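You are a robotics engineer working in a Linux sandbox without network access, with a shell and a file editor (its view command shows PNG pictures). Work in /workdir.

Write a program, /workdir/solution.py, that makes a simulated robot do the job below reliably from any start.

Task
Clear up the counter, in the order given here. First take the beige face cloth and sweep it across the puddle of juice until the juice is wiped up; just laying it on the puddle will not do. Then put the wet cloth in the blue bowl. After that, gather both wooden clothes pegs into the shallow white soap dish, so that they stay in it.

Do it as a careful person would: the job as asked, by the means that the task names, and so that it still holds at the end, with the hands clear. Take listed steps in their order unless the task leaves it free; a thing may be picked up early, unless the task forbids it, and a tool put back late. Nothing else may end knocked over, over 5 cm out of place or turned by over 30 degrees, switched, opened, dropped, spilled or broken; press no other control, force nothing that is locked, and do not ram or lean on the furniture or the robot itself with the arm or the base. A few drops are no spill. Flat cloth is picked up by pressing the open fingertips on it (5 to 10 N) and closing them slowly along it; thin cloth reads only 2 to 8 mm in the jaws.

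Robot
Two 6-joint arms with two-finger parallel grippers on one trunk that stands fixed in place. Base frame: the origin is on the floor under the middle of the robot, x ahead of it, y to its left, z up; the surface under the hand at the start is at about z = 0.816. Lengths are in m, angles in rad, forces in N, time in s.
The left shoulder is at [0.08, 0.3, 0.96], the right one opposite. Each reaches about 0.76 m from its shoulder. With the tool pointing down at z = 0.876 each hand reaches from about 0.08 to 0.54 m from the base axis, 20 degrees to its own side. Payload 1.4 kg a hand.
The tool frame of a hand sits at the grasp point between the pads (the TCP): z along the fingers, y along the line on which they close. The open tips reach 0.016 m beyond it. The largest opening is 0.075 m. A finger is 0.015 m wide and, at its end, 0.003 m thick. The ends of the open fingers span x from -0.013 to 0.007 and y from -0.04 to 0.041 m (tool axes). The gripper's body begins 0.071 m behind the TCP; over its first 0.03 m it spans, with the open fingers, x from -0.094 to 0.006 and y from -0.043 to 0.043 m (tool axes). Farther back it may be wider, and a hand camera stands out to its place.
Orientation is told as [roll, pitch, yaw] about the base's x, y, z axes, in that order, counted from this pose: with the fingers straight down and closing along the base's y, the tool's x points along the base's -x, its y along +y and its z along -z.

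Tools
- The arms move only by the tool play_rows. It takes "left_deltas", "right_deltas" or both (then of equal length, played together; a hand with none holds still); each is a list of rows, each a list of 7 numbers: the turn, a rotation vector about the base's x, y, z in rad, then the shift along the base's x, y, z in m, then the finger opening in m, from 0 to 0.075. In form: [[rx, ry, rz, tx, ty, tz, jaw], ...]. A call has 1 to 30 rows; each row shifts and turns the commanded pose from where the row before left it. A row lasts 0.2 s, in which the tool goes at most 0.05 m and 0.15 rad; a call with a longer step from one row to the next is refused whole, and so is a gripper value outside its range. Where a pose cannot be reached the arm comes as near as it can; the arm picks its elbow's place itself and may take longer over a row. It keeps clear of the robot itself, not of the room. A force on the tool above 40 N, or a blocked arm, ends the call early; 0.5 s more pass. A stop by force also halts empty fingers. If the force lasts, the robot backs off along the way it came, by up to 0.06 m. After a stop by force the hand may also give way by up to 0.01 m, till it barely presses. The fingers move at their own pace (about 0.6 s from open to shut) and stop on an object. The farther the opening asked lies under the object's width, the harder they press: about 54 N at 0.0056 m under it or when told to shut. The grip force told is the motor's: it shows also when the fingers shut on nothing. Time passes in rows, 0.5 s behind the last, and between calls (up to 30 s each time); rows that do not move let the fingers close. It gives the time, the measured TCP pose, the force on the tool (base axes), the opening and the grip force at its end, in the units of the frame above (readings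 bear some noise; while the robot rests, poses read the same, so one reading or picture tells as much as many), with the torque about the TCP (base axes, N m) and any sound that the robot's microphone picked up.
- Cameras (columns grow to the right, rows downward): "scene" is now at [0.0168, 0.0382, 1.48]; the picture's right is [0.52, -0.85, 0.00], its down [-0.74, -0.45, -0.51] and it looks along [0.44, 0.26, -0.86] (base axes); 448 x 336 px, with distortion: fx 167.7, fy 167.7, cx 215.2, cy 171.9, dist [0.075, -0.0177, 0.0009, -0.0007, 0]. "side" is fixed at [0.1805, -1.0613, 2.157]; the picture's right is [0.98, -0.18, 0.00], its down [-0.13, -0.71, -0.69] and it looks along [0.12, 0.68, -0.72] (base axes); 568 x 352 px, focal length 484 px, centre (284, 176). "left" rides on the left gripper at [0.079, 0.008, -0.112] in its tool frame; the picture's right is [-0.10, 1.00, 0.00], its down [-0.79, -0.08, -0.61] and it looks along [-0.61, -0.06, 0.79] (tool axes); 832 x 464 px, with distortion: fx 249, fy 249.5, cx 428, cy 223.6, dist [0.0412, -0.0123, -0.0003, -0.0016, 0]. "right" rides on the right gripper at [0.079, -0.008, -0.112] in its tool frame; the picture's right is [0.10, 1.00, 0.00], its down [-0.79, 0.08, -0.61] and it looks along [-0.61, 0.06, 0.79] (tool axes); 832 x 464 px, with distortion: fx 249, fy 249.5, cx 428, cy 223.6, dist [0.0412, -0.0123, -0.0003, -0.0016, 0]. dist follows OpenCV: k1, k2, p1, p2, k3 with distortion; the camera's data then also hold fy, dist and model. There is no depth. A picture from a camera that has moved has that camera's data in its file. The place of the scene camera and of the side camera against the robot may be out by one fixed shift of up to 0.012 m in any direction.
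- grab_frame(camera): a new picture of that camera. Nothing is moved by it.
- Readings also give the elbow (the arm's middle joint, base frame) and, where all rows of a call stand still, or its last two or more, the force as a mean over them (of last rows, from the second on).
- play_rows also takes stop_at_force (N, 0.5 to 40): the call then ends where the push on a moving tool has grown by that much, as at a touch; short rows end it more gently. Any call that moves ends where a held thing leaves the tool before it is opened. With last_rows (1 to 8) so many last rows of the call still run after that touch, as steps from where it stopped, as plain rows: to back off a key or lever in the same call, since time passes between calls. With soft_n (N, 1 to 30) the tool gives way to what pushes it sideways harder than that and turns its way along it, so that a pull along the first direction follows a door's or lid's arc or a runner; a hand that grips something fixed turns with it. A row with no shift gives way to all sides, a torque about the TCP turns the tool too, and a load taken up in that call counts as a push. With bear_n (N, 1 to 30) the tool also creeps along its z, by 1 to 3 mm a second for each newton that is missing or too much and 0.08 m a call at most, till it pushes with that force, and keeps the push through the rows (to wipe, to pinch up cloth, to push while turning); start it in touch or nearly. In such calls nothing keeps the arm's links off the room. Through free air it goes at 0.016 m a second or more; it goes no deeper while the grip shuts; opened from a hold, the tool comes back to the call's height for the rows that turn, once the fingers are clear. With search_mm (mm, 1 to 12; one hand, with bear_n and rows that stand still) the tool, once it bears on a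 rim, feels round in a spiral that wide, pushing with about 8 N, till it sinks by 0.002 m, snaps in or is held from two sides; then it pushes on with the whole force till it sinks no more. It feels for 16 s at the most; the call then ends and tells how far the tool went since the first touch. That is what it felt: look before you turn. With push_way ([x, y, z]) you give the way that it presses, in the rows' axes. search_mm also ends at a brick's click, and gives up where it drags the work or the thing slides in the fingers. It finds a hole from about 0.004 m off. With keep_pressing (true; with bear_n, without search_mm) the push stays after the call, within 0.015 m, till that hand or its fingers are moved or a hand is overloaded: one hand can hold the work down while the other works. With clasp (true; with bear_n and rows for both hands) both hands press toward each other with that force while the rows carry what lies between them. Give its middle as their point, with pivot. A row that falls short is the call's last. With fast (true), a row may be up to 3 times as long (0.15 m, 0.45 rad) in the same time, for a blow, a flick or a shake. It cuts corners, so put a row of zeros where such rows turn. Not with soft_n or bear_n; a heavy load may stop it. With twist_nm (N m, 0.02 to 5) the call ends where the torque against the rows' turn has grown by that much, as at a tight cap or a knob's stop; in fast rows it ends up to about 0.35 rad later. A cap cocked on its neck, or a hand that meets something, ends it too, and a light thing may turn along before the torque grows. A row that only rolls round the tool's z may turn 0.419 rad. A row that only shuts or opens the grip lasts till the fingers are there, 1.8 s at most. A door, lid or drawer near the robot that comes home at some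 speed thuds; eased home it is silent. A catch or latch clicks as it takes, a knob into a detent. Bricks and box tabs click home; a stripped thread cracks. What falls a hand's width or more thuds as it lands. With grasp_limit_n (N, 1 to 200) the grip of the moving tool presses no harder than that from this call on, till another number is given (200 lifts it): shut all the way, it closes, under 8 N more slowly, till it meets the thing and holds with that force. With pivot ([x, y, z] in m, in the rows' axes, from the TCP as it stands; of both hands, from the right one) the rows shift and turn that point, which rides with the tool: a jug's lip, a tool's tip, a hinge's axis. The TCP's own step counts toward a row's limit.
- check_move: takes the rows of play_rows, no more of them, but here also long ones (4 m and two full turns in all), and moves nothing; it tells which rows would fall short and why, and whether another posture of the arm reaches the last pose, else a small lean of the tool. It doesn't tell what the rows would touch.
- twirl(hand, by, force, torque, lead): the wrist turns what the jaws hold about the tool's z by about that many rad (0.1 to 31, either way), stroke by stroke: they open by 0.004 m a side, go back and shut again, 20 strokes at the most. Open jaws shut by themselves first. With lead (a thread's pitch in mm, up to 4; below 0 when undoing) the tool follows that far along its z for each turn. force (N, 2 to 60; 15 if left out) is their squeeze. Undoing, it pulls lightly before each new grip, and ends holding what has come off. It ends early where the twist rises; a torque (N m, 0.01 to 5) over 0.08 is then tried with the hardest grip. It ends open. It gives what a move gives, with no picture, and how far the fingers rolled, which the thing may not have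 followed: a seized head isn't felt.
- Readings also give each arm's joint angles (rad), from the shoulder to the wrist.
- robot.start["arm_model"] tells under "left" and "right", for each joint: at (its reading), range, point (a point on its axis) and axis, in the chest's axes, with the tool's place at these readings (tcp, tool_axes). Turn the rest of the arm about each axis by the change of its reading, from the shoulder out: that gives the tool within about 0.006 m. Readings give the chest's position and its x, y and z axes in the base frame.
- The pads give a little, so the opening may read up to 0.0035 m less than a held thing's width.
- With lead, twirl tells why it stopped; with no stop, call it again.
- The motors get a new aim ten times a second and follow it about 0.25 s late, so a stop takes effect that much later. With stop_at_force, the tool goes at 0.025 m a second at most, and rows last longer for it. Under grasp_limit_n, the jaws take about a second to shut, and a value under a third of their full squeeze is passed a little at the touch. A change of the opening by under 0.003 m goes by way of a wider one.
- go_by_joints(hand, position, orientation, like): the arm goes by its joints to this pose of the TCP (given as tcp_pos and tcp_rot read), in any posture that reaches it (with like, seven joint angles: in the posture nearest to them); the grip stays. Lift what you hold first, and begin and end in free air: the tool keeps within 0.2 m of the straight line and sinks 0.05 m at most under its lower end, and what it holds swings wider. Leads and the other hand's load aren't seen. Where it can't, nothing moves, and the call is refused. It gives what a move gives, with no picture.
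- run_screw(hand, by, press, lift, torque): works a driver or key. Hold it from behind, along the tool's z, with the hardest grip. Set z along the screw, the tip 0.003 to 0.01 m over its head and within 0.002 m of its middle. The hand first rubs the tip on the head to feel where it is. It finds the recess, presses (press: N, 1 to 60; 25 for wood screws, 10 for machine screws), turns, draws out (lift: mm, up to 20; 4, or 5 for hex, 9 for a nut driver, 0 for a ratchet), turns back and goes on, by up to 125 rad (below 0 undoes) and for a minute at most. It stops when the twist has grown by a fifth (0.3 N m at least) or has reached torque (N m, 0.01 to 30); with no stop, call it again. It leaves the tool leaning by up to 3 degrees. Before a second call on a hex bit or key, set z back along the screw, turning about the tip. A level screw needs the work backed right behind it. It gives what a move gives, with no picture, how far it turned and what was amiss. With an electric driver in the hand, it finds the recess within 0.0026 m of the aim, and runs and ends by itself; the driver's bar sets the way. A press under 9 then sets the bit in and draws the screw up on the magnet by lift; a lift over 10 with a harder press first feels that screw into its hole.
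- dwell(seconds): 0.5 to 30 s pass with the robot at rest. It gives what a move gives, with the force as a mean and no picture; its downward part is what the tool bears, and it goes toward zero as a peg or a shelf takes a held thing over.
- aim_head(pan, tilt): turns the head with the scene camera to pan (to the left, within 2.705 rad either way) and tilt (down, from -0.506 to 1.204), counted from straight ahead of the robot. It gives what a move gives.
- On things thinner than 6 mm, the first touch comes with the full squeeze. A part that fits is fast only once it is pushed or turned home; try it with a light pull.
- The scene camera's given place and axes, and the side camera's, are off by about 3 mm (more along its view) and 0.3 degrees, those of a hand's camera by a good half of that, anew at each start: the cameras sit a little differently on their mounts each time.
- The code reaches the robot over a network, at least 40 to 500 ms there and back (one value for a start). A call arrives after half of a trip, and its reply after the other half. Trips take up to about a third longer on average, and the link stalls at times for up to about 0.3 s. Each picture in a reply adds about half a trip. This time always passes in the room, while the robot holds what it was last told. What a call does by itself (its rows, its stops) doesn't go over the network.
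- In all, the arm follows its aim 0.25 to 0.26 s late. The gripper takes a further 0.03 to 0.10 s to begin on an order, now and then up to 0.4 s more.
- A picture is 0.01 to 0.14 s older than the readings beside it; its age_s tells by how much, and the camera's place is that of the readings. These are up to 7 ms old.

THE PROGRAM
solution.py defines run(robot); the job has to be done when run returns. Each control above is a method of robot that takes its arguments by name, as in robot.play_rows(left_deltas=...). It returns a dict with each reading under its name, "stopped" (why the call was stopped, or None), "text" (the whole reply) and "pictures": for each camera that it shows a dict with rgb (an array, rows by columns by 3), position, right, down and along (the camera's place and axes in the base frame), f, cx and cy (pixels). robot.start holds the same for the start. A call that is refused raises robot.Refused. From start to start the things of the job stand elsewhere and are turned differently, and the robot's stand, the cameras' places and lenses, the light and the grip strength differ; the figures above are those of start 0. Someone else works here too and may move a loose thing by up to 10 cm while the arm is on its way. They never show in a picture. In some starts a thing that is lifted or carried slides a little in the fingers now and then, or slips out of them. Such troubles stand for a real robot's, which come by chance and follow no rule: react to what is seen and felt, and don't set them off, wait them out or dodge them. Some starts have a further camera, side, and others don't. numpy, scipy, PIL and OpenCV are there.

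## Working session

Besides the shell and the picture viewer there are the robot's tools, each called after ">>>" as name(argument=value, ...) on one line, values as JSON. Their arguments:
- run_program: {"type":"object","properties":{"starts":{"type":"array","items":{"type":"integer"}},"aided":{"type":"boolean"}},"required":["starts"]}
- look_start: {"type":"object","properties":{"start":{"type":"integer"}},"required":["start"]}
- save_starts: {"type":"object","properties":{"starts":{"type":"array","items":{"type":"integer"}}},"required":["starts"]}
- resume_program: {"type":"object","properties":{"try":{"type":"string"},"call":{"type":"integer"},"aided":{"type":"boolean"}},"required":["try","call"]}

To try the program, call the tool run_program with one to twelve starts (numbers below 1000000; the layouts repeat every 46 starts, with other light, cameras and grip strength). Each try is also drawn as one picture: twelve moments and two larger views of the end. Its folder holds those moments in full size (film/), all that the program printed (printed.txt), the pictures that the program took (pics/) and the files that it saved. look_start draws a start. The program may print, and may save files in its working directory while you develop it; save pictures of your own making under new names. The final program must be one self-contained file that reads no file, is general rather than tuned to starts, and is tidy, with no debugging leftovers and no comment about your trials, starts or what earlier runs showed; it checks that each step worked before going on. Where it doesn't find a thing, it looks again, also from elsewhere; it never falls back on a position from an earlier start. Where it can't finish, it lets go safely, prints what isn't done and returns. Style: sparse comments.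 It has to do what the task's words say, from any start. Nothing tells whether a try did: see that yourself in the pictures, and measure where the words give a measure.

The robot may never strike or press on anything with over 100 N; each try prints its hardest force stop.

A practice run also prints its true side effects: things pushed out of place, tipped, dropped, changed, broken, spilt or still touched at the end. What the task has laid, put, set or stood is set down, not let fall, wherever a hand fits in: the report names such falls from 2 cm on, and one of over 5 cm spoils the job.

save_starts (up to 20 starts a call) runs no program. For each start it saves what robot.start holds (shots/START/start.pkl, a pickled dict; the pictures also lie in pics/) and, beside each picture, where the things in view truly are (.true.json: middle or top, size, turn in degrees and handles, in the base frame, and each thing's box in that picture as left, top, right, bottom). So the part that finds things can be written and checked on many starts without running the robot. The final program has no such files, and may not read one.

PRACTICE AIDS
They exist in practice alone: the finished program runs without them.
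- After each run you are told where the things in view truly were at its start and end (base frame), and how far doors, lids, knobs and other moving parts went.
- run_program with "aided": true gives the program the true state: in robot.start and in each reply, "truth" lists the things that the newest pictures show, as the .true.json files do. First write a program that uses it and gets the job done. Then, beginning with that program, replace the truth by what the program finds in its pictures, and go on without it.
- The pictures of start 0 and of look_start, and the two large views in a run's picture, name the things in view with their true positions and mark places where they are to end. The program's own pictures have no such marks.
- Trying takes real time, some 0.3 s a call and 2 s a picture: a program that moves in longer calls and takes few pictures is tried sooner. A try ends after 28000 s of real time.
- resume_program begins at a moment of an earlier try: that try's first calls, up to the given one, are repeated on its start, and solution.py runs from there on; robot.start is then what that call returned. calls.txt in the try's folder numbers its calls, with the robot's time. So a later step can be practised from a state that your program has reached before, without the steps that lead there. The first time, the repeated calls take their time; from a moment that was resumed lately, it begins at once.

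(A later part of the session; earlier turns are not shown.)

```bash
cd /workdir && wc -l src/*.py && cat src/a_base.py
```

```text
  395 src/a_base.py
  207 src/b_find.py
  227 src/c_plan.py
  328 src/d_job.py
 1157 total
"""Wipe up the juice with the face cloth, put the cloth in the bowl, then the pegs in the soap dish.

The left arm does the work and its camera does the measuring. The wrist's angle error is
read off the room's straight edges, and things are found in plan views of the counter.
"""
from collections import namedtuple
from contextlib import suppress
from itertools import product

import cv2
import numpy as np
from scipy.spatial import cKDTree
from scipy.spatial.transform import Rotation

COUNTER = 0.816
TIP = 0.017
PEG_LENGTH, PEG_WIDTH, PEG_HEIGHT = 0.072, 0.012, 0.010
DISH_HALF, DISH_CORNER, DISH_HEIGHT = np.array([0.0625, 0.045]), 0.026, 0.024
BOWL_RADIUS, BOWL_HEIGHT = 0.084, 0.071
WORK_AREA = (0.28, 0.98, -0.32, 0.68)
PEG_AREA = (0.26, 0.76, -0.32, 0.68)
DOWN = np.diag([-1.0, 1.0, -1.0])
UP = np.array([0.0, 0.0, 1.0])
deg = np.radians
norm = np.linalg.norm


class Setback(Exception):
    pass


def turn(vector):
    return cv2.Rodrigues(np.array(vector, float))[0]


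def turn_between(start, end):
    return Rotation.from_matrix(end @ start.T).as_rotvec()


def heading(angle):
    return np.array([np.cos(angle), np.sin(angle)])


def at(xy, height):
    return np.array([xy[0], xy[1], COUNTER + height])


def attitude(yaw, lean=0.0, bank=0.0):
    """Tool rotation: the camera faces along yaw, lean swings the fingers that way, bank to the left."""
    return turn([0, 0, yaw]) @ turn([bank, 0, 0]) @ turn([0, -lean, 0]) @ DOWN


def hand_parts(opening):
    """Corner points of the two fingers and of the palm, in the tool frame."""
    half = opening / 2
    sections = [(0.016, -0.013, 0.003), (-0.035, -0.036, 0.016), (-0.071, -0.094, 0.023)]
    finger = np.array([(x, half + y, z) for z, back, thick in sections
                       for x in (back, 0.007) for y in (0, thick)])
    palm = np.array(list(product((-0.094, 0.006), (-0.044, 0.044), (-0.071, -0.101))))
    return finger, finger * [1, -1, 1], palm


class Arm:
    """Kinematics with narrowed joint ranges: a nearly straight elbow makes the readings unreliable."""

    def __init__(self, model, chest):
        limits = np.array(model["range"])
        self.joints = np.flatnonzero(limits[:, 1] > limits[:, 0])
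        self.rest = np.array(model["at"])[self.joints]
        self.points = np.array(model["point"])[self.joints] + chest
        axes = np.array(model["axis"])[self.joints]
        self.axes = axes / norm(axes, axis=1)[:, None]
        self.tcp = np.array(model["tcp"]) + chest
        self.rot = Rotation.from_matrix(np.array(model["tool_axes"]).T).as_matrix()
        self.low = limits[self.joints, 0] + [0.1, 0.1, 0.65, 0.1, 0.1, 0.1]
        self.high = limits[self.joints, 1] - 0.1

    def forward(self, q):
        rot, shift, points, axes = np.eye(3), np.zeros(3), [], []
        for point, axis, angle in zip(self.points, self.axes, q - self.rest):
            points.append(rot @ point + shift)
            axes.append(rot @ axis)
            rot = rot @ turn(axis * angle)
            shift = points[-1] - rot @ point
        return rot @ self.tcp + shift, rot @ self.rot, np.array(points), np.array(axes)

    def solve(self, pos, rot, guess=None):
        q, last = self.rest if guess is None else guess, np.inf
        for count in range(25):
            now, now_rot, points, axes = self.forward(q)
            error = np.r_[pos - now, 0.3 * turn_between(now_rot, rot)]
            if norm(error) < 3e-4:
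                return q
            if count > 5 and norm(error) > 0.95 * last:
                break
            last = norm(error)
            jacobian = np.c_[np.cross(axes, now - points), 0.3 * axes].T
            step = np.linalg.solve(jacobian.T @ jacobian + 2e-5 * np.eye(6), jacobian.T @ error)
            q = np.clip(q + step / max(1.0, np.abs(step).max() / 0.5), self.low, self.high)
        return None

    def bearing(self, pos):
        return np.arctan2(pos[1] - self.points[0, 1], pos[0] - self.points[0, 0])


class Camera:
    def __init__(self, picture):
        self.rgb = np.ascontiguousarray(picture["rgb"], np.uint8)
        self.position = np.array(picture["position"], float)
        self.axes = np.array([picture[key] for key in ("right", "down", "along")], float)
        self.focal = np.array([picture["f"], picture.get("fy", picture["f"])])
        self.centre = np.array([picture["cx"], picture["cy"]])
        self.dist = np.array(picture.get("dist", np.zeros(5)), float)

    def project(self, points):
        local = (np.asarray(points) - self.position) @ self.axes.T
        flat = local[..., :2] / np.maximum(local[..., 2:], 1e-3)
        x, y = flat[..., 0], flat[..., 1]
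        k1, k2, p1, p2, k3 = self.dist
        r2 = np.minimum(x * x + y * y, 4.0)
        radial = 1 + r2 * (k1 + r2 * (k2 + r2 * k3))
        bent = np.stack([x * radial + 2 * p1 * x * y + p2 * (r2 + 2 * x * x),
                         y * radial + p1 * (r2 + 2 * y * y) + 2 * p2 * x * y], -1)
        return np.clip(bent * self.focal + self.centre, -5000, 5000)

    def rays(self, pixels):
        matrix = np.diag([*self.focal, 1.0])
        matrix[:2, 2] = self.centre
        flat = cv2.undistortPoints(np.array(pixels, float).reshape(-1, 1, 2), matrix, self.dist)
        return np.c_[flat.reshape(-1, 2), np.ones(len(flat))] @ self.axes

    def outline(self, points):
        mask = np.zeros(self.rgb.shape[:2], np.uint8)
        cv2.fillConvexPoly(mask, cv2.convexHull(self.project(points).round().astype(np.int32)), 1)
        return mask > 0

    def edge_planes(self, hidden):
        """Normals of the planes through the camera and each straight edge, and the edges' lengths."""
        grey = cv2.cvtColor(self.rgb, cv2.COLOR_RGB2GRAY)
        grey = np.clip(grey * (192 / max(np.median(grey), 40)) - 50, 0, 255).astype(np.uint8)
        lines = cv2.createLineSegmentDetector(cv2.LSD_REFINE_STD, 0.8, 0.6, 1.0).detect(grey)[0]
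        if lines is None:
            return np.zeros((0, 3)), np.zeros(0)
        lines = lines.reshape(-1, 2, 2)
        length = norm(lines[:, 0] - lines[:, 1], axis=1)
        column, row = np.clip(lines.mean(1), 0, np.array(grey.shape[::-1]) - 1).astype(int).T
        keep = (length > 18) & ~hidden[row, column]
        normals = np.cross(self.rays(lines[:, 0]), self.rays(lines[:, 1]))[keep]
        return normals / norm(normals, axis=1)[:, None], np.minimum(length[keep], 150)


class WristError:
    """Offsets of the three wrist joints that make the room's edges run along the base axes."""

    def __init__(self):
        self.offsets = np.zeros(3)
        self.samples = []

    def add(self, normals, weights, wrist_axes):
        self.samples = self.samples[:3] + self.samples[3:][-8:] + [(normals, weights, wrist_axes)]
        if len(self.samples) <= 3:
            grid = np.array(list(product(deg(np.arange(-9.0, 9.1)), repeat=3)))
            score = np.zeros(len(grid))
            for normals, weights, axes in self.samples:
                turns = Rotation.from_rotvec(grid @ axes).as_matrix().astype(np.float32)
                miss = np.abs(turns @ normals.T.astype(np.float32)).min(1)
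                score += np.exp(-0.5 * (miss / 0.012) ** 2) @ weights
            self.offsets = grid[np.argmax(score * np.exp(-0.5 * (norm(grid, axis=1) / 0.25) ** 2))]
        for spread in (0.012, 0.009, 0.007, 0.007):
            matrix, gradient = np.eye(3), np.zeros(3)
            for normals, weights, axes in self.samples:
                turned = normals @ turn(self.offsets @ axes).T
                nearest = np.eye(3)[np.abs(turned).argmin(1)]
                miss = (turned * nearest).sum(1)
                jacobian = np.cross(turned, nearest) @ axes.T
                weighted = jacobian.T * weights * np.exp(-0.5 * (miss / spread) ** 2)
                matrix += weighted @ jacobian
                gradient += weighted @ miss
            self.offsets = self.offsets - np.linalg.solve(matrix, gradient)

    def rotation(self, wrist_axes):
        return turn(self.offsets @ wrist_axes)


def disc(size):
    size = int(size) | 1
    return cv2.getStructuringElement(cv2.MORPH_ELLIPSE, (size, size))


def morph(mask, operation, size):
    return cv2.morphologyEx(mask.astype(np.uint8), operation, disc(size)) > 0


def grow(mask, size):
    return morph(mask, cv2.MORPH_DILATE, size)


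def blobs(mask, least):
    count, labels, stats, _ = cv2.connectedComponentsWithStats(mask.astype(np.uint8))
    order = sorted(range(1, count), key=lambda label: -stats[label, cv2.CC_STAT_AREA])
    return [labels == label for label in order if stats[label, cv2.CC_STAT_AREA] >= least]


def depth_inside(mask):
    return cv2.distanceTransform(np.pad(mask, 1).astype(np.uint8), cv2.DIST_L2, 5)[1:-1, 1:-1]


class View:
    """A picture as log brightness, warmth (red over blue) and yellowness, with the hand masked out."""

    def __init__(self, camera, hidden, cast=None):
        self.camera, self.hidden = camera, hidden
        red, green, blue = np.log(cv2.GaussianBlur(camera.rgb.astype(np.float32), (0, 0), 0.6) + 8).transpose(2, 0, 1)
        self.layers = np.dstack([(red + green + blue) / 3, red - blue, green - (red + blue) / 2, ~hidden])
        if cast is None:
            plan = self.plan(0, cell=0.004)
            bright = plan.seen & (plan.light >= np.median(plan.light[plan.seen]))
            cast = np.median(plan.warm[bright]), np.median(plan.yellow[bright])
        self.cast = cast
        self.layers[..., 1:3] -= cast

    def plan(self, height, area=WORK_AREA, cell=0.002):
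        return Plan(self, height, area, cell)

    def raised(self, xy, height):
        """Where the line of sight to a point of the counter passes that height."""
        eye = self.camera.position
        return xy + (eye[:2] - xy) * height / (eye[2] - COUNTER)


class Plan:
    """A view resampled on a level plane: rows run along x, columns along y."""

    def __init__(self, view, height, area, cell):
        self.cell = cell
        self.xs, self.ys = np.arange(area[0], area[1], cell), np.arange(area[2], area[3], cell)
        self.xy = np.dstack(np.meshgrid(self.xs, self.ys, indexing="ij"))
        points = np.dstack([self.xy, np.full(self.xy.shape[:2], COUNTER + height)])
        self.pixels = view.camera.project(points).astype(np.float32)
        self.light, self.warm, self.yellow, seen = self.sample(view.layers).transpose(2, 0, 1).copy()
        self.seen = seen > 0.99

    def sample(self, image):
        return cv2.remap(image.astype(np.float32), self.pixels, None, cv2.INTER_LINEAR)

    def cells(self, length):
        return max(1, round(length / self.cell))

    def blobs(self, mask, area):
        return blobs(mask, area / self.cell ** 2)


def around(xy, reach):
    return xy[0] - reach, xy[0] + reach, xy[1] - reach, xy[1] + reach


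class Hand:
    """Moves the left hand in true poses and takes its pictures."""

    def __init__(self, robot):
        self.robot, self.reading = robot, robot.start
        self.arm = Arm(robot.start["arm_model"]["left"], np.array(robot.start["chest position"]))
        self.error = WristError()
        self.target, self.target_rot = self.pos, self.read_rot
        self.jaw = float(np.clip(self.opening, 0, 0.075))
        self.cast = None

    @property
    def pos(self):
        return np.array(self.reading["left_tcp_pos"], float)

    @property
    def read_rot(self):
        return Rotation.from_euler("xyz", self.reading["left_tcp_rot"]).as_matrix() @ DOWN

    @property
    def fix(self):
        return self.error.rotation(self.wrist_axes)

    @property
    def wrist_axes(self):
        return self.arm.forward(np.array(self.reading["left_joint angles"])[self.arm.joints])[3][3:]

    @property
    def goal(self):
        return self.target, self.fix @ self.target_rot

    @property
    def opening(self):
        return self.reading["left_opening"]

    def aim(self, pos, rot):
        """The rotation to ask for so that the tool truly has rot, or None where it is out of reach."""
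        asked = self.fix.T @ rot
        q = self.arm.solve(pos, asked)
        if q is not None:
            asked = self.error.rotation(self.arm.forward(q)[3][3:]).T @ rot
            q = self.arm.solve(pos, asked, q)
        return None if q is None else asked

    def reaches(self, pos, rot):
        return self.aim(pos, rot) is not None

    def leaned(self, pos, rot):
        """Rot, leaned away from the shoulder as little as it takes to reach pos."""
        side = np.r_[heading(self.arm.bearing(pos) - np.pi / 2), 0]
        for coarse in range(0, 97, 8):
            if self.reaches(pos, turn(side * deg(coarse)) @ rot):
                options = (turn(side * deg(fine)) @ rot for fine in range(max(coarse - 6, 0), coarse + 1, 2))
                return next(option for option in options if self.reaches(pos, option))
        raise Setback("a place is out of reach")

    def posture(self, pos, rot):
        """The tool's tilt and yaw against the line from the shoulder, which blend within the wrist's range."""
        local = turn(-self.arm.bearing(pos) * UP) @ rot @ DOWN
        axis = np.cross(UP, local[:, 2])
        tilt = axis / max(norm(axis), 1e-9) * np.arctan2(norm(axis), local[2, 2])
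        spin = turn(-tilt) @ local
        return tilt + np.arctan2(spin[1, 0], spin[0, 0]) * UP

    def rotation(self, pos, posture):
        return turn(self.arm.bearing(pos) * UP) @ turn(posture * (1 - UP)) @ turn(posture * UP) @ DOWN

    def course(self, poses, step):
        """Close-set poses on straight lines through the given ones, leaned wherever the reach calls for it."""
        course, (start, start_rot) = [], self.goal
        for end, end_rot in poses:
            first, last = self.posture(start, start_rot), self.posture(end, end_rot)
            count = int(max(norm(end - start) / step, norm(last - first) / 0.11) + 0.999)
            for part in np.linspace(0, 1, count + 1)[1:]:
                pos = start + part * (end - start)
                course.append((pos, self.leaned(pos, self.rotation(pos, first + part * (last - first)))))
            start, start_rot = end, end_rot
        return course

    def play(self, rows):
        for first in range(0, len(rows), 30):
            part = [[float(value) for value in row] for row in rows[first:first + 30]]
            self.reading = self.robot.play_rows(left_deltas=part)
            self.jaw = part[-1][6]
            for row in part:
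                self.target, self.target_rot = self.target + row[3:6], turn(row[:3]) @ self.target_rot
            short = "out of reach" in self.reading["text"] or norm(self.target - self.pos) > 0.06
            if self.reading["stopped"] or short:
                self.target, self.target_rot = self.pos, self.read_rot
                raise Setback(f"a move was cut short ({self.reading['stopped'] or 'the arm fell behind'})")

    def follow(self, course, jaw=None):
        pos, asked, rows = self.target, self.target_rot, []
        for point, rot in course:
            wanted = self.aim(point, rot)
            delta = np.r_[turn_between(asked, wanted), point - pos]
            pieces = int(norm(delta[:3]) / 0.14) + 1
            rows += [[*delta / pieces, self.jaw if jaw is None else jaw]] * pieces
            pos, asked = point, wanted
        self.play(rows)

    def move(self, *poses, step=0.015):
        self.follow(self.course(poses, step))

    def shift(self, offset, step=0.01):
        count = int(norm(offset) / step) + 1
        self.play([[0, 0, 0, *np.array(offset) / count, self.jaw]] * count)

    def settle(self, pos, tolerance=0.003):
        """Take up what the soft joints leave between the tool and pos."""
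        for _ in range(3):
            if norm(pos - self.pos) > tolerance:
                self.shift(np.clip(pos - self.pos, -0.012, 0.012))

    def press(self, depth, give):
        """Go down by depth, and on until the tips bear: the force shows it, or the soft arm trails by give."""
        self.shift(-depth * UP, 0.006)
        for _ in range(3):
            if self.pos[2] - self.target[2] < give and self.reading["left_wrist_force"][2] < 4.5:
                self.shift(-0.006 * UP)

    def set_jaw(self, *openings):
        self.play([[0] * 6 + [opening] for opening in openings])

    def view(self, picture):
        camera = Camera(picture)
        hidden = np.zeros(camera.rgb.shape[:2], bool)
        barrel = np.array(list(product((-0.075, -0.013), (-0.031, 0.031), (-0.09, -0.16))))
        for part in (*hand_parts(self.opening), barrel):
            hidden |= camera.outline(self.pos + part @ self.read_rot.T)
        hidden = grow(hidden, 13)
        self.error.add(*camera.edge_planes(hidden), self.wrist_axes)
        fix = self.fix
        camera.position = self.pos + fix @ (camera.position - self.pos)
        camera.axes = camera.axes @ fix.T
        return View(camera, hidden, self.cast)

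    def look(self):
        return self.view(self.robot.grab_frame(camera="left")["pictures"]["left"])
```

```bash
cd /workdir && cat src/b_find.py
```

```text
Peg = namedtuple("Peg", "xy angle")
Dish = namedtuple("Dish", "xy angle score")
Bowl = namedtuple("Bowl", "xy rim score")
Cloth = namedtuple("Cloth", "plan mask")


def dish_distance(points, angle, middle=0):
    """Signed distance from the dish's rim, negative inside."""
    offset = points - middle
    local = np.stack([offset @ heading(angle), offset @ heading(angle + np.pi / 2)], -1)
    excess = np.abs(local) - DISH_HALF + DISH_CORNER
    return norm(np.maximum(excess, 0), axis=-1) + np.minimum(excess.max(-1), 0) - DISH_CORNER


def kernel_grid(reach, cell):
    steps = np.arange(-round(reach / cell), round(reach / cell) + 1) * cell
    return np.dstack(np.meshgrid(steps, steps, indexing="ij"))


def match(image, kernel):
    return cv2.filter2D(image.astype(np.float32), -1, kernel.astype(np.float32), borderType=cv2.BORDER_CONSTANT)


def peak(plan, score):
    index = np.unravel_index(np.argmax(score), score.shape)
    return plan.xy[index], float(score[index])


def tinted(plan, least):
    """Where the plan is brown or orange, as cloth, juice and wood are."""
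    return plan.seen & (plan.warm > least) & (plan.yellow < 0.06 + 0.1 * plan.warm)


def find_dish(view, area=WORK_AREA, least=0.6):
    plan = view.plan(DISH_HEIGHT, area)
    smooth = cv2.GaussianBlur(plan.light, (0, 0), 0.7)
    slope = np.gradient(smooth, axis=0) + 1j * np.gradient(smooth, axis=1)
    usable = ~grow(~plan.seen | (plan.warm > 0.12) | (plan.warm < -0.12), 5)
    edges = usable * slope ** 2 / (np.abs(slope) ** 2 + 0.02 ** 2)
    offsets, best = kernel_grid(0.08, plan.cell), Dish(None, 0, 0)
    for angle in deg(np.arange(0, 180, 4)):
        distance = dish_distance(offsets, angle)
        normal = np.gradient(distance, axis=0) + 1j * np.gradient(distance, axis=1)
        band = np.exp(-0.5 * ((distance + 0.002) / 0.002) ** 2)
        band /= band.sum()
        kernel = band * np.exp(2j * np.angle(normal))
        fit = match(edges.real, kernel.real) + match(edges.imag, kernel.imag)
        xy, score = peak(plan, fit / (0.4 + 0.6 * match(usable, band)))
        best = max(best, Dish(xy, angle, score), key=lambda dish: dish.score)
    return best if best.score > least else None


def find_bowl(view):
    """The rim's height is fitted too, as the camera's own height is uncertain."""
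    best = Bowl(None, 0, 0)
    for error in (0, -0.007, 0.007, 0.014):
        plan = view.plan(BOWL_HEIGHT + error)
        blue = morph(plan.seen & (plan.warm < -0.11) & (plan.yellow < 0.12), cv2.MORPH_OPEN, 3)
        other = plan.seen & ~blue & (plan.warm < 0.1)
        beyond = norm(kernel_grid(BOWL_RADIUS + 0.01, plan.cell), axis=2) - BOWL_RADIUS
        inner, outer = (ring / ring.sum() for ring in (np.abs(beyond + 0.004) <= 0.004, np.abs(beyond - 0.004) < 0.004))
        fit = match(blue * 1.0 - other, inner) - match(blue, outer)
        xy, score = peak(plan, fit / (0.5 + 0.5 * match(blue | other, inner)))
        best = max(best, Bowl(xy, BOWL_HEIGHT + error, score - 1.5 * abs(error)), key=lambda bowl: bowl.score)
    return best if best.score > 0.33 else None


def peg_distance(points, peg):
    offset = points - peg.xy
    along = np.clip(offset @ heading(peg.angle), -PEG_LENGTH / 2, PEG_LENGTH / 2)
    return norm(offset - along[..., None] * heading(peg.angle), axis=-1) - PEG_WIDTH / 2


def spine(peg):
    return peg.xy + np.outer(np.linspace(-0.5, 0.5, 7), PEG_LENGTH * heading(peg.angle))


def alike(first, second):
    return norm(first.xy - second.xy) < 0.012 and abs(np.sin(first.angle - second.angle)) < 0.18


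def apart(peg, others):
    return all(peg_distance(peg.xy, other) > 0.006 for other in others)


def fit_pair(points):
    """The two pegs that between them cover the points, if any do."""
    pegs = [Peg(xy, angle) for xy in points[::len(points) // 110] for angle in deg(np.arange(0, 180, 6))]
    gaps = np.array([peg_distance(points[::4], peg) for peg in pegs])
    cover = np.clip(0.75 - gaps / 0.012, 0, 1).astype(np.float32)
    union = cover.sum(1)[:, None] + cover.sum(1) - cover @ cover.T
    first, second = np.unravel_index(np.argmax(union), union.shape)
    return [pegs[first], pegs[second]] if np.mean(gaps[[first, second]].min(0) < 0.006) > 0.85 else []


def find_pegs(view, dish, area=PEG_AREA):
    """Single pegs anywhere; a patch of wood is taken for two only in the dish or where it is forked."""
    plan = view.plan(PEG_HEIGHT / 2, area, 0.001)
    wood = morph(tinted(plan, 0.24), cv2.MORPH_CLOSE, 9)
    in_dish = dish_distance(plan.xy, dish.angle, dish.xy) < 0.01 if dish else np.zeros_like(wood)
    wood &= in_dish | ~grow(morph(wood, cv2.MORPH_OPEN, 33), 5)
    pegs = []
    for blob in plan.blobs(wood, 4e-4):
        if np.std(plan.light[blob]) < 0.11 or np.median(plan.warm[blob]) < 0.31 or not plan.seen[grow(blob, 5)].all():
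            continue
        points = plan.xy[blob]
        across, along = np.linalg.eigh(np.cov(points.T))[1].T
        low, high = np.percentile(points @ np.c_[along, across], [0.5, 99.5], axis=0)
        length, width = high - low
        size = len(points) * plan.cell ** 2
        forked = size < 0.75 * cv2.contourArea(cv2.convexHull(points.astype(np.float32)))
        if abs(length - PEG_LENGTH) < 0.014 and width < 0.027 and size < 0.00175:
            middle = along * (low[0] + high[0]) / 2 + across * (points @ across).mean()
            pegs.append(Peg(middle, np.arctan2(along[1], along[0])))
        elif 0.0014 < size < 0.0045 and length > PEG_LENGTH - 0.014 and (forked or in_dish[blob].mean() > 0.6):
            pegs += fit_pair(points)
    return pegs


def find_puddle(view):
    """Points that cover the roundest patch of juice colour."""
    plan = view.plan(0)
    juice = morph(tinted(plan, 0.33), cv2.MORPH_CLOSE, 5)
    for blob in plan.blobs(morph(juice, cv2.MORPH_OPEN, plan.cells(0.024)), 0.002):
        narrow, wide = np.sqrt(np.linalg.eigvalsh(np.cov(plan.xy[blob].T)))
        if 0.013 < narrow and wide < 2 * narrow and np.std(plan.light[blob]) < 0.16 and plan.seen[grow(blob, 5)].all():
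            return plan.xy[juice & grow(blob, 7)]
    return None


def find_wall(view):
    """The y of the shaded line where the counter meets the wall on the left."""
    plan = view.plan(0, (0.4, 0.65, 0.3, 0.75))
    dip = cv2.GaussianBlur(plan.light, (0, 0), 8) - cv2.GaussianBlur(plan.light, (0, 0), 1.5)
    profile = np.median(np.where(grow(~plan.seen, 21), 0, dip), axis=0)
    return plan.ys[np.argmax(profile)] if profile.max() > 0.07 else None


def find_cloth(view, height=0.003, area=WORK_AREA):
    """The plan and, in it, the largest broad patch of beige."""
    plan = view.plan(height, area)
    beige = tinted(plan, 0.12) & (plan.light < np.percentile(plan.light[plan.seen], 80) - 0.12)
    for blob in plan.blobs(morph(morph(beige, cv2.MORPH_CLOSE, 3), cv2.MORPH_OPEN, plan.cells(0.03)), 0.003):
        if np.percentile(plan.warm[blob], 40) < 0.42:
            return Cloth(plan, blob)
    return None


def still_lies(before, now, spot):
    """Whether a second sight of the cloth has its outline around the spot where the first had it."""
    both = (norm(now.plan.xy - spot, axis=2) < 0.09) & before.plan.seen & now.plan.seen
    return (before.mask & now.mask & both).sum() > 0.7 * ((before.mask | now.mask) & both).sum()


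def find_juice(view, puddle, held=None):
    """Points near the puddle's place that still show juice, and the share of that place in sight."""
    plan = view.plan(0, around(puddle.mean(0), 0.2))
    gap = cKDTree(puddle).query(plan.xy)[0]
    clear = plan.seen if held is None else plan.seen & ~grow(plan.sample(held) > 0, 5)
    juice, nearby = np.zeros_like(clear), clear & (gap < 0.1)
    if nearby.any():
        light, warm = np.median(plan.light[nearby]), np.percentile(plan.warm[nearby], 40)
        stains = [morph(clear & tinted(plan, warm + least), cv2.MORPH_OPEN, 3) for least in (0.06, 0.12)]
        for blob in blobs(stains[0], 1) + blobs(stains[1], 1):
            solid = np.percentile(plan.light[blob], 10) < light - 0.57 and np.std(plan.light[blob]) > 0.14
            if not solid and gap[blob].min() < 0.04:
                juice |= blob & (gap < 0.06)
    return plan.xy[juice], clear[gap < 0.025].mean()


def find_held(view, pos):
    """The pixels of what hangs from the fingertips."""
    beige = morph((view.layers[..., 1] > 0.08) & ~view.hidden, cv2.MORPH_OPEN, 5)
    column = view.camera.outline(pos + list(product((-0.025, 0.025), (-0.025, 0.025), (0, -0.1))))
    return np.any([blob for blob in blobs(beige, 200) if blob[column].any()] + [np.zeros_like(column)], axis=0)


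def sideways_hang(view, pos, yaw):
    """How far to one side of the fingers the middle of the cloth hangs."""
    plan, side = view.plan(pos[2] - COUNTER - 0.12, around(pos, 0.15)), heading(yaw + np.pi / 2)
    across = (plan.xy[plan.sample(find_held(view, pos)) > 0.5] - pos[:2]) @ side
    return side * np.clip(np.percentile(across, [2, 98]).mean() if len(across) else 0, -0.02, 0.02)


def find_stowed(view, bowl):
    """Points of the cloth in or over the bowl, at the height of its rim."""
    plan = view.plan(bowl.rim, around(bowl.xy, 0.2))
    inner = norm(plan.xy - bowl.xy, axis=2) < BOWL_RADIUS - 0.015
    beige = morph(tinted(plan, 0.08), cv2.MORPH_OPEN, 5)
    return plan.xy[np.any([blob for blob in plan.blobs(beige, 3e-4) if blob[inner].any()] + [inner & False], axis=0)]


def find_overhang(view, bowl):
    """The direction in which cloth hangs over the half of the rim that faces the camera, if any does."""
    offsets = find_stowed(view, bowl) - bowl.xy
    facing = offsets @ (view.camera.position[:2] - bowl.xy) > 0
    outside = offsets[facing & (norm(offsets, axis=1) > BOWL_RADIUS + 0.003)]
    return outside.mean(0) / norm(outside.mean(0)) if len(outside) > 60 else None


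def find_clutter(view):
    """Points of the counter that coloured or dark things cover."""
    plan = view.plan(0, cell=0.005)
    odd = (np.abs(plan.warm) > 0.3) | (np.abs(plan.yellow) > 0.12)
    return plan.xy[morph(odd & plan.seen, cv2.MORPH_OPEN, plan.cells(0.025))]
```

```bash
cd /workdir && cat src/c_plan.py
```

```text
def lattice(*spans):
    return np.array(list(product(*(np.linspace(low, high, int((high - low) / 0.016) + 2) for low, high in spans))))


BODY = np.r_[lattice((-0.094, 0.006), (-0.044, 0.044), (-0.101, -0.071)),
             lattice((0.06, 0.097), (-0.012, 0.028), (-0.135, -0.097)),
             lattice((-0.085, 0.0), (-0.045, 0.045), (-0.2, -0.17))]
PAD = np.array([-0.003, 0.0, 0.012])
WRIST_SWING = deg(106)
LOAD = PAD + lattice((-0.04, 0.04), (0, 0), (0, 0))


def finger_points(opening):
    corners = np.stack(hand_parts(opening)[:2]).reshape(2, 3, 4, 3)
    steps = np.linspace(0, 1, 5)[:, None, None, None, None]
    return (corners[:, :-1] * (1 - steps) + corners[:, 1:] * steps).reshape(-1, 3)


def tips_at(xy, height, rot, opening=0.0):
    """Where the TCP is when the pads are over xy and the lowest fingertip is at that height."""
    return at(xy - (rot @ PAD)[:2], height - (finger_points(opening) @ rot[2]).min())


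class Room:
    """What is known of the counter: pegs are the loose ones, laid those in the dish, front the nearest x in use."""

    def __init__(self):
        self.front = np.inf
        self.wall = self.dish = self.bowl = self.cloth = self.puddle = None
        self.pegs, self.laid, self.juice, self.clutter = [], [], [], np.zeros((0, 2))

    def shift_dish(self, dish):
        swing = (dish.angle - self.dish.angle + np.pi / 2) % np.pi - np.pi / 2
        self.laid = [Peg(dish.xy + turn(swing * UP)[:2, :2] @ (peg.xy - self.dish.xy), peg.angle + swing)
                     for peg in self.laid]
        self.dish = dish

    def sort_pegs(self, view, dish):
        """The pegs that the view shows loose, and those that it shows within the dish's rim."""
        loose, laid = [], []
        for peg in find_pegs(view, dish):
            if dish and dish_distance(view.raised(spine(peg), DISH_HEIGHT - 0.005), dish.angle, dish.xy).max() < 0.003:
                laid.append(Peg(view.raised(peg.xy, 0.01), peg.angle))
            elif not self.bowl or norm(view.raised(peg.xy, BOWL_HEIGHT) - self.bowl.xy) > BOWL_RADIUS:
                loose.append(peg)
        return loose, laid

    def on_dish(self, peg):
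        return dish_distance(spine(peg), self.dish.angle, self.dish.xy).min() < -0.014

    def clearance(self, pos, rot, opening, dish=True, pegs=()):
        body = pos + BODY @ rot.T
        tips = finger_points(opening) if opening else np.r_[finger_points(0), LOAD]
        points = np.r_[body, pos + tips @ rot.T]
        flat, height = points[:, :2], points[:, 2] - COUNTER
        gaps = [(self.wall or np.inf) - flat[:, 1], body[:, 2] - COUNTER]
        gaps += [np.maximum(peg_distance(flat, peg) + 0.004, height - PEG_HEIGHT) for peg in pegs]
        if self.bowl:
            gaps.append(np.maximum(norm(flat - self.bowl.xy, axis=1) - BOWL_RADIUS, height - BOWL_HEIGHT - 0.01))
        if self.dish and dish:
            gaps.append(np.maximum(dish_distance(flat, self.dish.angle, self.dish.xy), height - DISH_HEIGHT))
        return min(gap.min() for gap in gaps)


def plan_route(hand, room, pos, rot, height, step):
    """Up, across and down, by the lowest and straightest way that keeps clear of the wall and the bowl."""
    here, here_rot = hand.goal
    first, last = hand.posture(here, here_rot), hand.posture(pos, rot)
    best = (-np.inf, None)
    for lift, inset in product((0, 0.04, 0.08), (0, 0.16)):
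        start, end = (np.r_[point[:2], max(point[2], COUNTER + height + lift)] for point in (here, pos))
        limit = [np.inf, (room.wall or np.inf) - inset, np.inf]
        way = [(start, first), (np.minimum(start, limit), first), (np.minimum(end, limit), last), (end, last), (pos, last)]
        try:
            course = hand.course([(point, hand.rotation(point, posture)) for point, posture in way], step)
        except Setback:
            continue
        gaps = np.array([room.clearance(*pose, hand.jaw, dish=False) for pose in [hand.goal, *course]])
        ends = np.array([min(norm(point[:2] - here[:2]), norm(point[:2] - pos[:2])) for point, _ in [hand.goal, *course]])
        spare = (gaps - np.minimum(min(gaps[0], gaps[-1], 0.012) - 0.002 + 0.4 * ends, 0.035)).min()
        if spare > best[0]:
            best = spare, course
        if spare >= 0:
            break
    if best[0] < -0.025:
        raise Setback("there is no clear way for the hand")
    return best[1]


def plan_pinch(hand, room, cloth):
    """A place for the fingertips a little inside the middle of the cloth's near edge, and the tool's rotation."""
    plan, mask = cloth
    points = plan.xy[mask]
    flat = len(points) * plan.cell ** 2 > 0.028
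    wish = (points.min(0) + points.max(0)) / 2 - [0.085 * flat, 0]
    depth = depth_inside(mask | ~plan.seen & grow(mask, plan.cells(0.06)))[::4, ::4] * plan.cell
    usable = mask[::4, ::4] & (depth > 0.012)
    spots = plan.xy[::4, ::4][usable]
    costs = norm(spots - wish, axis=1) + 3 * np.maximum(0.03 - depth[usable], 0)
    leans = (30, 34, 38, 42, 46, 20, 10) if flat else (10, 20, 30, 38, 44)
    for spot in spots[np.argsort(costs)][:150]:
        for twist, lean in product((0, -20, 20), leans):
            rot = attitude(hand.arm.bearing(spot) + deg(twist), deg(lean))
            pos = tips_at(spot, 0.003, rot)
            if room.clearance(pos, rot, 0.06) > 0.008 and hand.reaches(pos + 0.015 * UP, rot):
                return spot, rot
    raise Setback("the cloth is out of reach")


def nudge(peg, end, yaw):
    """How far a stroke that ends there would push the peg toward the counter's front edge."""
    offsets = spine(peg) - end
    ahead, beside = offsets @ heading(yaw), np.abs(offsets @ heading(yaw + np.pi / 2))
    return np.cos(yaw) * np.max(np.clip(ahead + 0.025, 0, 0.05) * np.clip(2 - beside / 0.03, 0, 1))


def plan_stroke(hand, room, juice):
    """Start, end and tool rotation of a stroke over the juice that keeps the trailing cloth off other things."""
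    trail = lattice((0, 1), (-0.065, 0.065))[::3]
    clutter = cKDTree(np.r_[room.clutter, [[9, 9]]])
    options = []
    for yaw, slant in product(deg(np.arange(-90, 91, 10)), (0, -0.012, 0.012)):
        back, side = heading(yaw), heading(yaw + np.pi / 2)
        line = side * (np.mean(np.percentile(juice @ side, [3, 97])) + slant)
        start = line + back * ((juice @ back).max() + 0.02)
        end = line + back * ((juice @ back).min() - 0.03)
        front = end - 0.025 * back
        swept = front + trail[:, :1] * (start + 0.12 * back - front) + trail[:, 1:] * side
        cost = 4 * np.mean(dish_distance(swept, room.dish.angle, room.dish.xy) < 0)
        cost += 4 * np.mean(norm(swept - room.bowl.xy, axis=1) < BOWL_RADIUS)
        cost += 4 * np.mean(swept[:, 1] > room.wall) + 2 * np.mean(clutter.query(swept)[0] < 0.008)
        for peg in room.pegs:
            cost += 3 * np.mean(peg_distance(swept, peg) < 0.006) + 10 * nudge(peg, end, yaw)
            cost += 6 * max(0, 0.015 - peg_distance(np.linspace(start, end, 20), peg).min())
        options.append((cost + 0.08 * abs(yaw) + 3 * abs(slant), yaw, start, end))
    for _, yaw, start, end in sorted(options, key=lambda option: option[0]):
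        for lean, bank in product((28, 36, 18), (0, -12, 12)):
            rot = attitude(yaw, deg(lean), deg(bank))
            places = [tips_at(xy, 0.004, rot) for xy in np.linspace(start, end, 5)]
            if all(room.clearance(pos, rot, 0.005) > 0.008 and hand.reaches(pos, rot) for pos in places):
                return start, end, rot
    raise Setback("no stroke over the juice is in reach")


def plan_drop(hand, room, hold):
    """Cost, place and tool rotation for laying a peg in the dish; hold is the grip's rotation at no yaw."""
    dish = room.dish
    offsets = kernel_grid(0.024, 0.004).reshape(-1, 2)
    spots = dish.xy + offsets
    outline = np.r_[BODY, finger_points(0.024)] - PAD
    options = []
    bearing = hand.arm.bearing(dish.xy)
    for yaw in bearing + deg(np.arange(-102, 103, 6)):
        spines = spine(Peg(spots[:, None], yaw))
        inset = -dish_distance(spines, dish.angle, dish.xy).max(1)
        if room.laid:
            gap = np.min([peg_distance(spines, peg).min(1) for peg in room.laid], axis=0) - PEG_WIDTH / 2
        else:
            gap = np.abs(offsets @ heading(yaw + np.pi / 2)) + 0.004
        cost = 3000 * np.maximum(0.022 - inset, 0) + 2500 * np.maximum(0.016 - gap, 0) + 200 * norm(offsets, axis=1)
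        for lean, bank in product((0, -7, 7, 14), (0, -8, 8, -16, 16, -24, 24)):
            rot = turn(yaw * UP) @ turn([deg(bank), 0, 0]) @ turn([0, -deg(lean), 0]) @ hold
            free = (spots[:, 1] + (outline @ rot[1]).max() < room.wall - 0.012) & (inset > 0.005)
            if free.any():
                best = np.argmin(np.where(free, cost, np.inf))
                options.append((cost[best] + 1.5 * abs(lean) + 0.6 * abs(bank) + 2 * abs(yaw - bearing), spots[best], rot))
    for cost, spot, rot in sorted(options, key=lambda option: option[0]):
        pos = tips_at(spot, 0.01, rot)
        if room.clearance(pos, rot, 0.024, dish=False) > 0.008 and hand.reaches(pos + 0.03 * UP, rot):
            return cost, spot, rot
    return None


def swing_of(hand, xy, yaw):
    return (yaw - hand.arm.bearing(xy) + np.pi) % (2 * np.pi) - np.pi


def plan_grip(hand, room, peg, others):
    """Yaw, rotation at no yaw and opening for taking the peg so that it can then be laid in the dish."""
    options = []
    for flip, twist, lean, bank, opening in product((0, 180), (0, -12, 12, -24, 24), (0, 10, 20, 30, -10),
                                                    (0, -8, 8, -16, 16, -24, 24), (0.04, 0.026)):
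        yaw = peg.angle + deg(flip + twist)
        swing = abs(swing_of(hand, peg.xy, yaw))
        cost = 1.2 * abs(twist) + 0.3 * abs(lean) + 1.2 * abs(bank) + 3 * swing + 1000 * (0.04 - opening)
        if swing < WRIST_SWING:
            options.append((cost, yaw, lean, bank, opening))
    drops, best = {}, (np.inf, None)
    for cost, yaw, lean, bank, opening in sorted(options):
        if cost >= best[0]:
            break
        hold = attitude(0, deg(lean), deg(bank))
        rot = turn(yaw * UP) @ hold
        pos = tips_at(peg.xy, 0, rot, opening)
        gap = room.clearance(pos, rot, opening, not room.on_dish(peg), others + room.laid)
        if gap > 0.006 and hand.reaches(pos + 0.03 * UP, rot):
            if (lean, bank) not in drops:
                drops[lean, bank] = plan_drop(hand, room, hold)
            if drops[lean, bank] and cost + drops[lean, bank][0] < best[0]:
                best = cost + drops[lean, bank][0], (yaw, hold, opening)
    return best[1]


def plan_shove(hand, room, peg, others):
    """Fingertip path and tool rotation for shoving a peg along its length to where it can be gripped."""
    yaws = [yaw for yaw in peg.angle + deg([-90, 90]) if abs(swing_of(hand, peg.xy, yaw)) < WRIST_SWING]
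    for length, way in product((0.03, 0.05, 0.07, 0.09), (0, np.pi)):
        along, options = heading(peg.angle + way), []
        goal = Peg(peg.xy + length * along, peg.angle)
        if goal.xy[0] < min(room.front + 0.015, peg.xy[0] - 0.01) or room.on_dish(goal):
            continue
        if not plan_grip(hand, room, goal, others):
            continue
        for yaw, lean, bank, offset, detour in product(yaws, (0, 15, 30, -10), (0, -15, 15),
                                                       (0, -0.005, 0.005, -0.01, 0.01), (0, 0.015)):
            rot, side = attitude(yaw, deg(lean), deg(bank)), heading(yaw)
            start, end = peg.xy - 0.045 * along + offset * side, goal.xy - 0.02 * along + offset * side
            entry = start - 0.012 * along + np.sign(offset) * detour * side
            places = [tips_at(xy, 0, rot) for xy in (entry, *np.linspace(start, end, 4))]
            gaps = [room.clearance(pos, rot, 0.001, pegs=others) for pos in places]
            if gaps[0] > 0.008 and min(gaps) > -0.005 and hand.reaches(places[-1] + 0.03 * UP, rot):
                options.append((0.3 * abs(offset) + 0.1 * detour - min(*gaps, 0.003), (entry, start, end), rot))
        if options:
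            return min(options, key=lambda option: option[0])[1:]
    raise Setback("a peg can't be got at where it lies")
```

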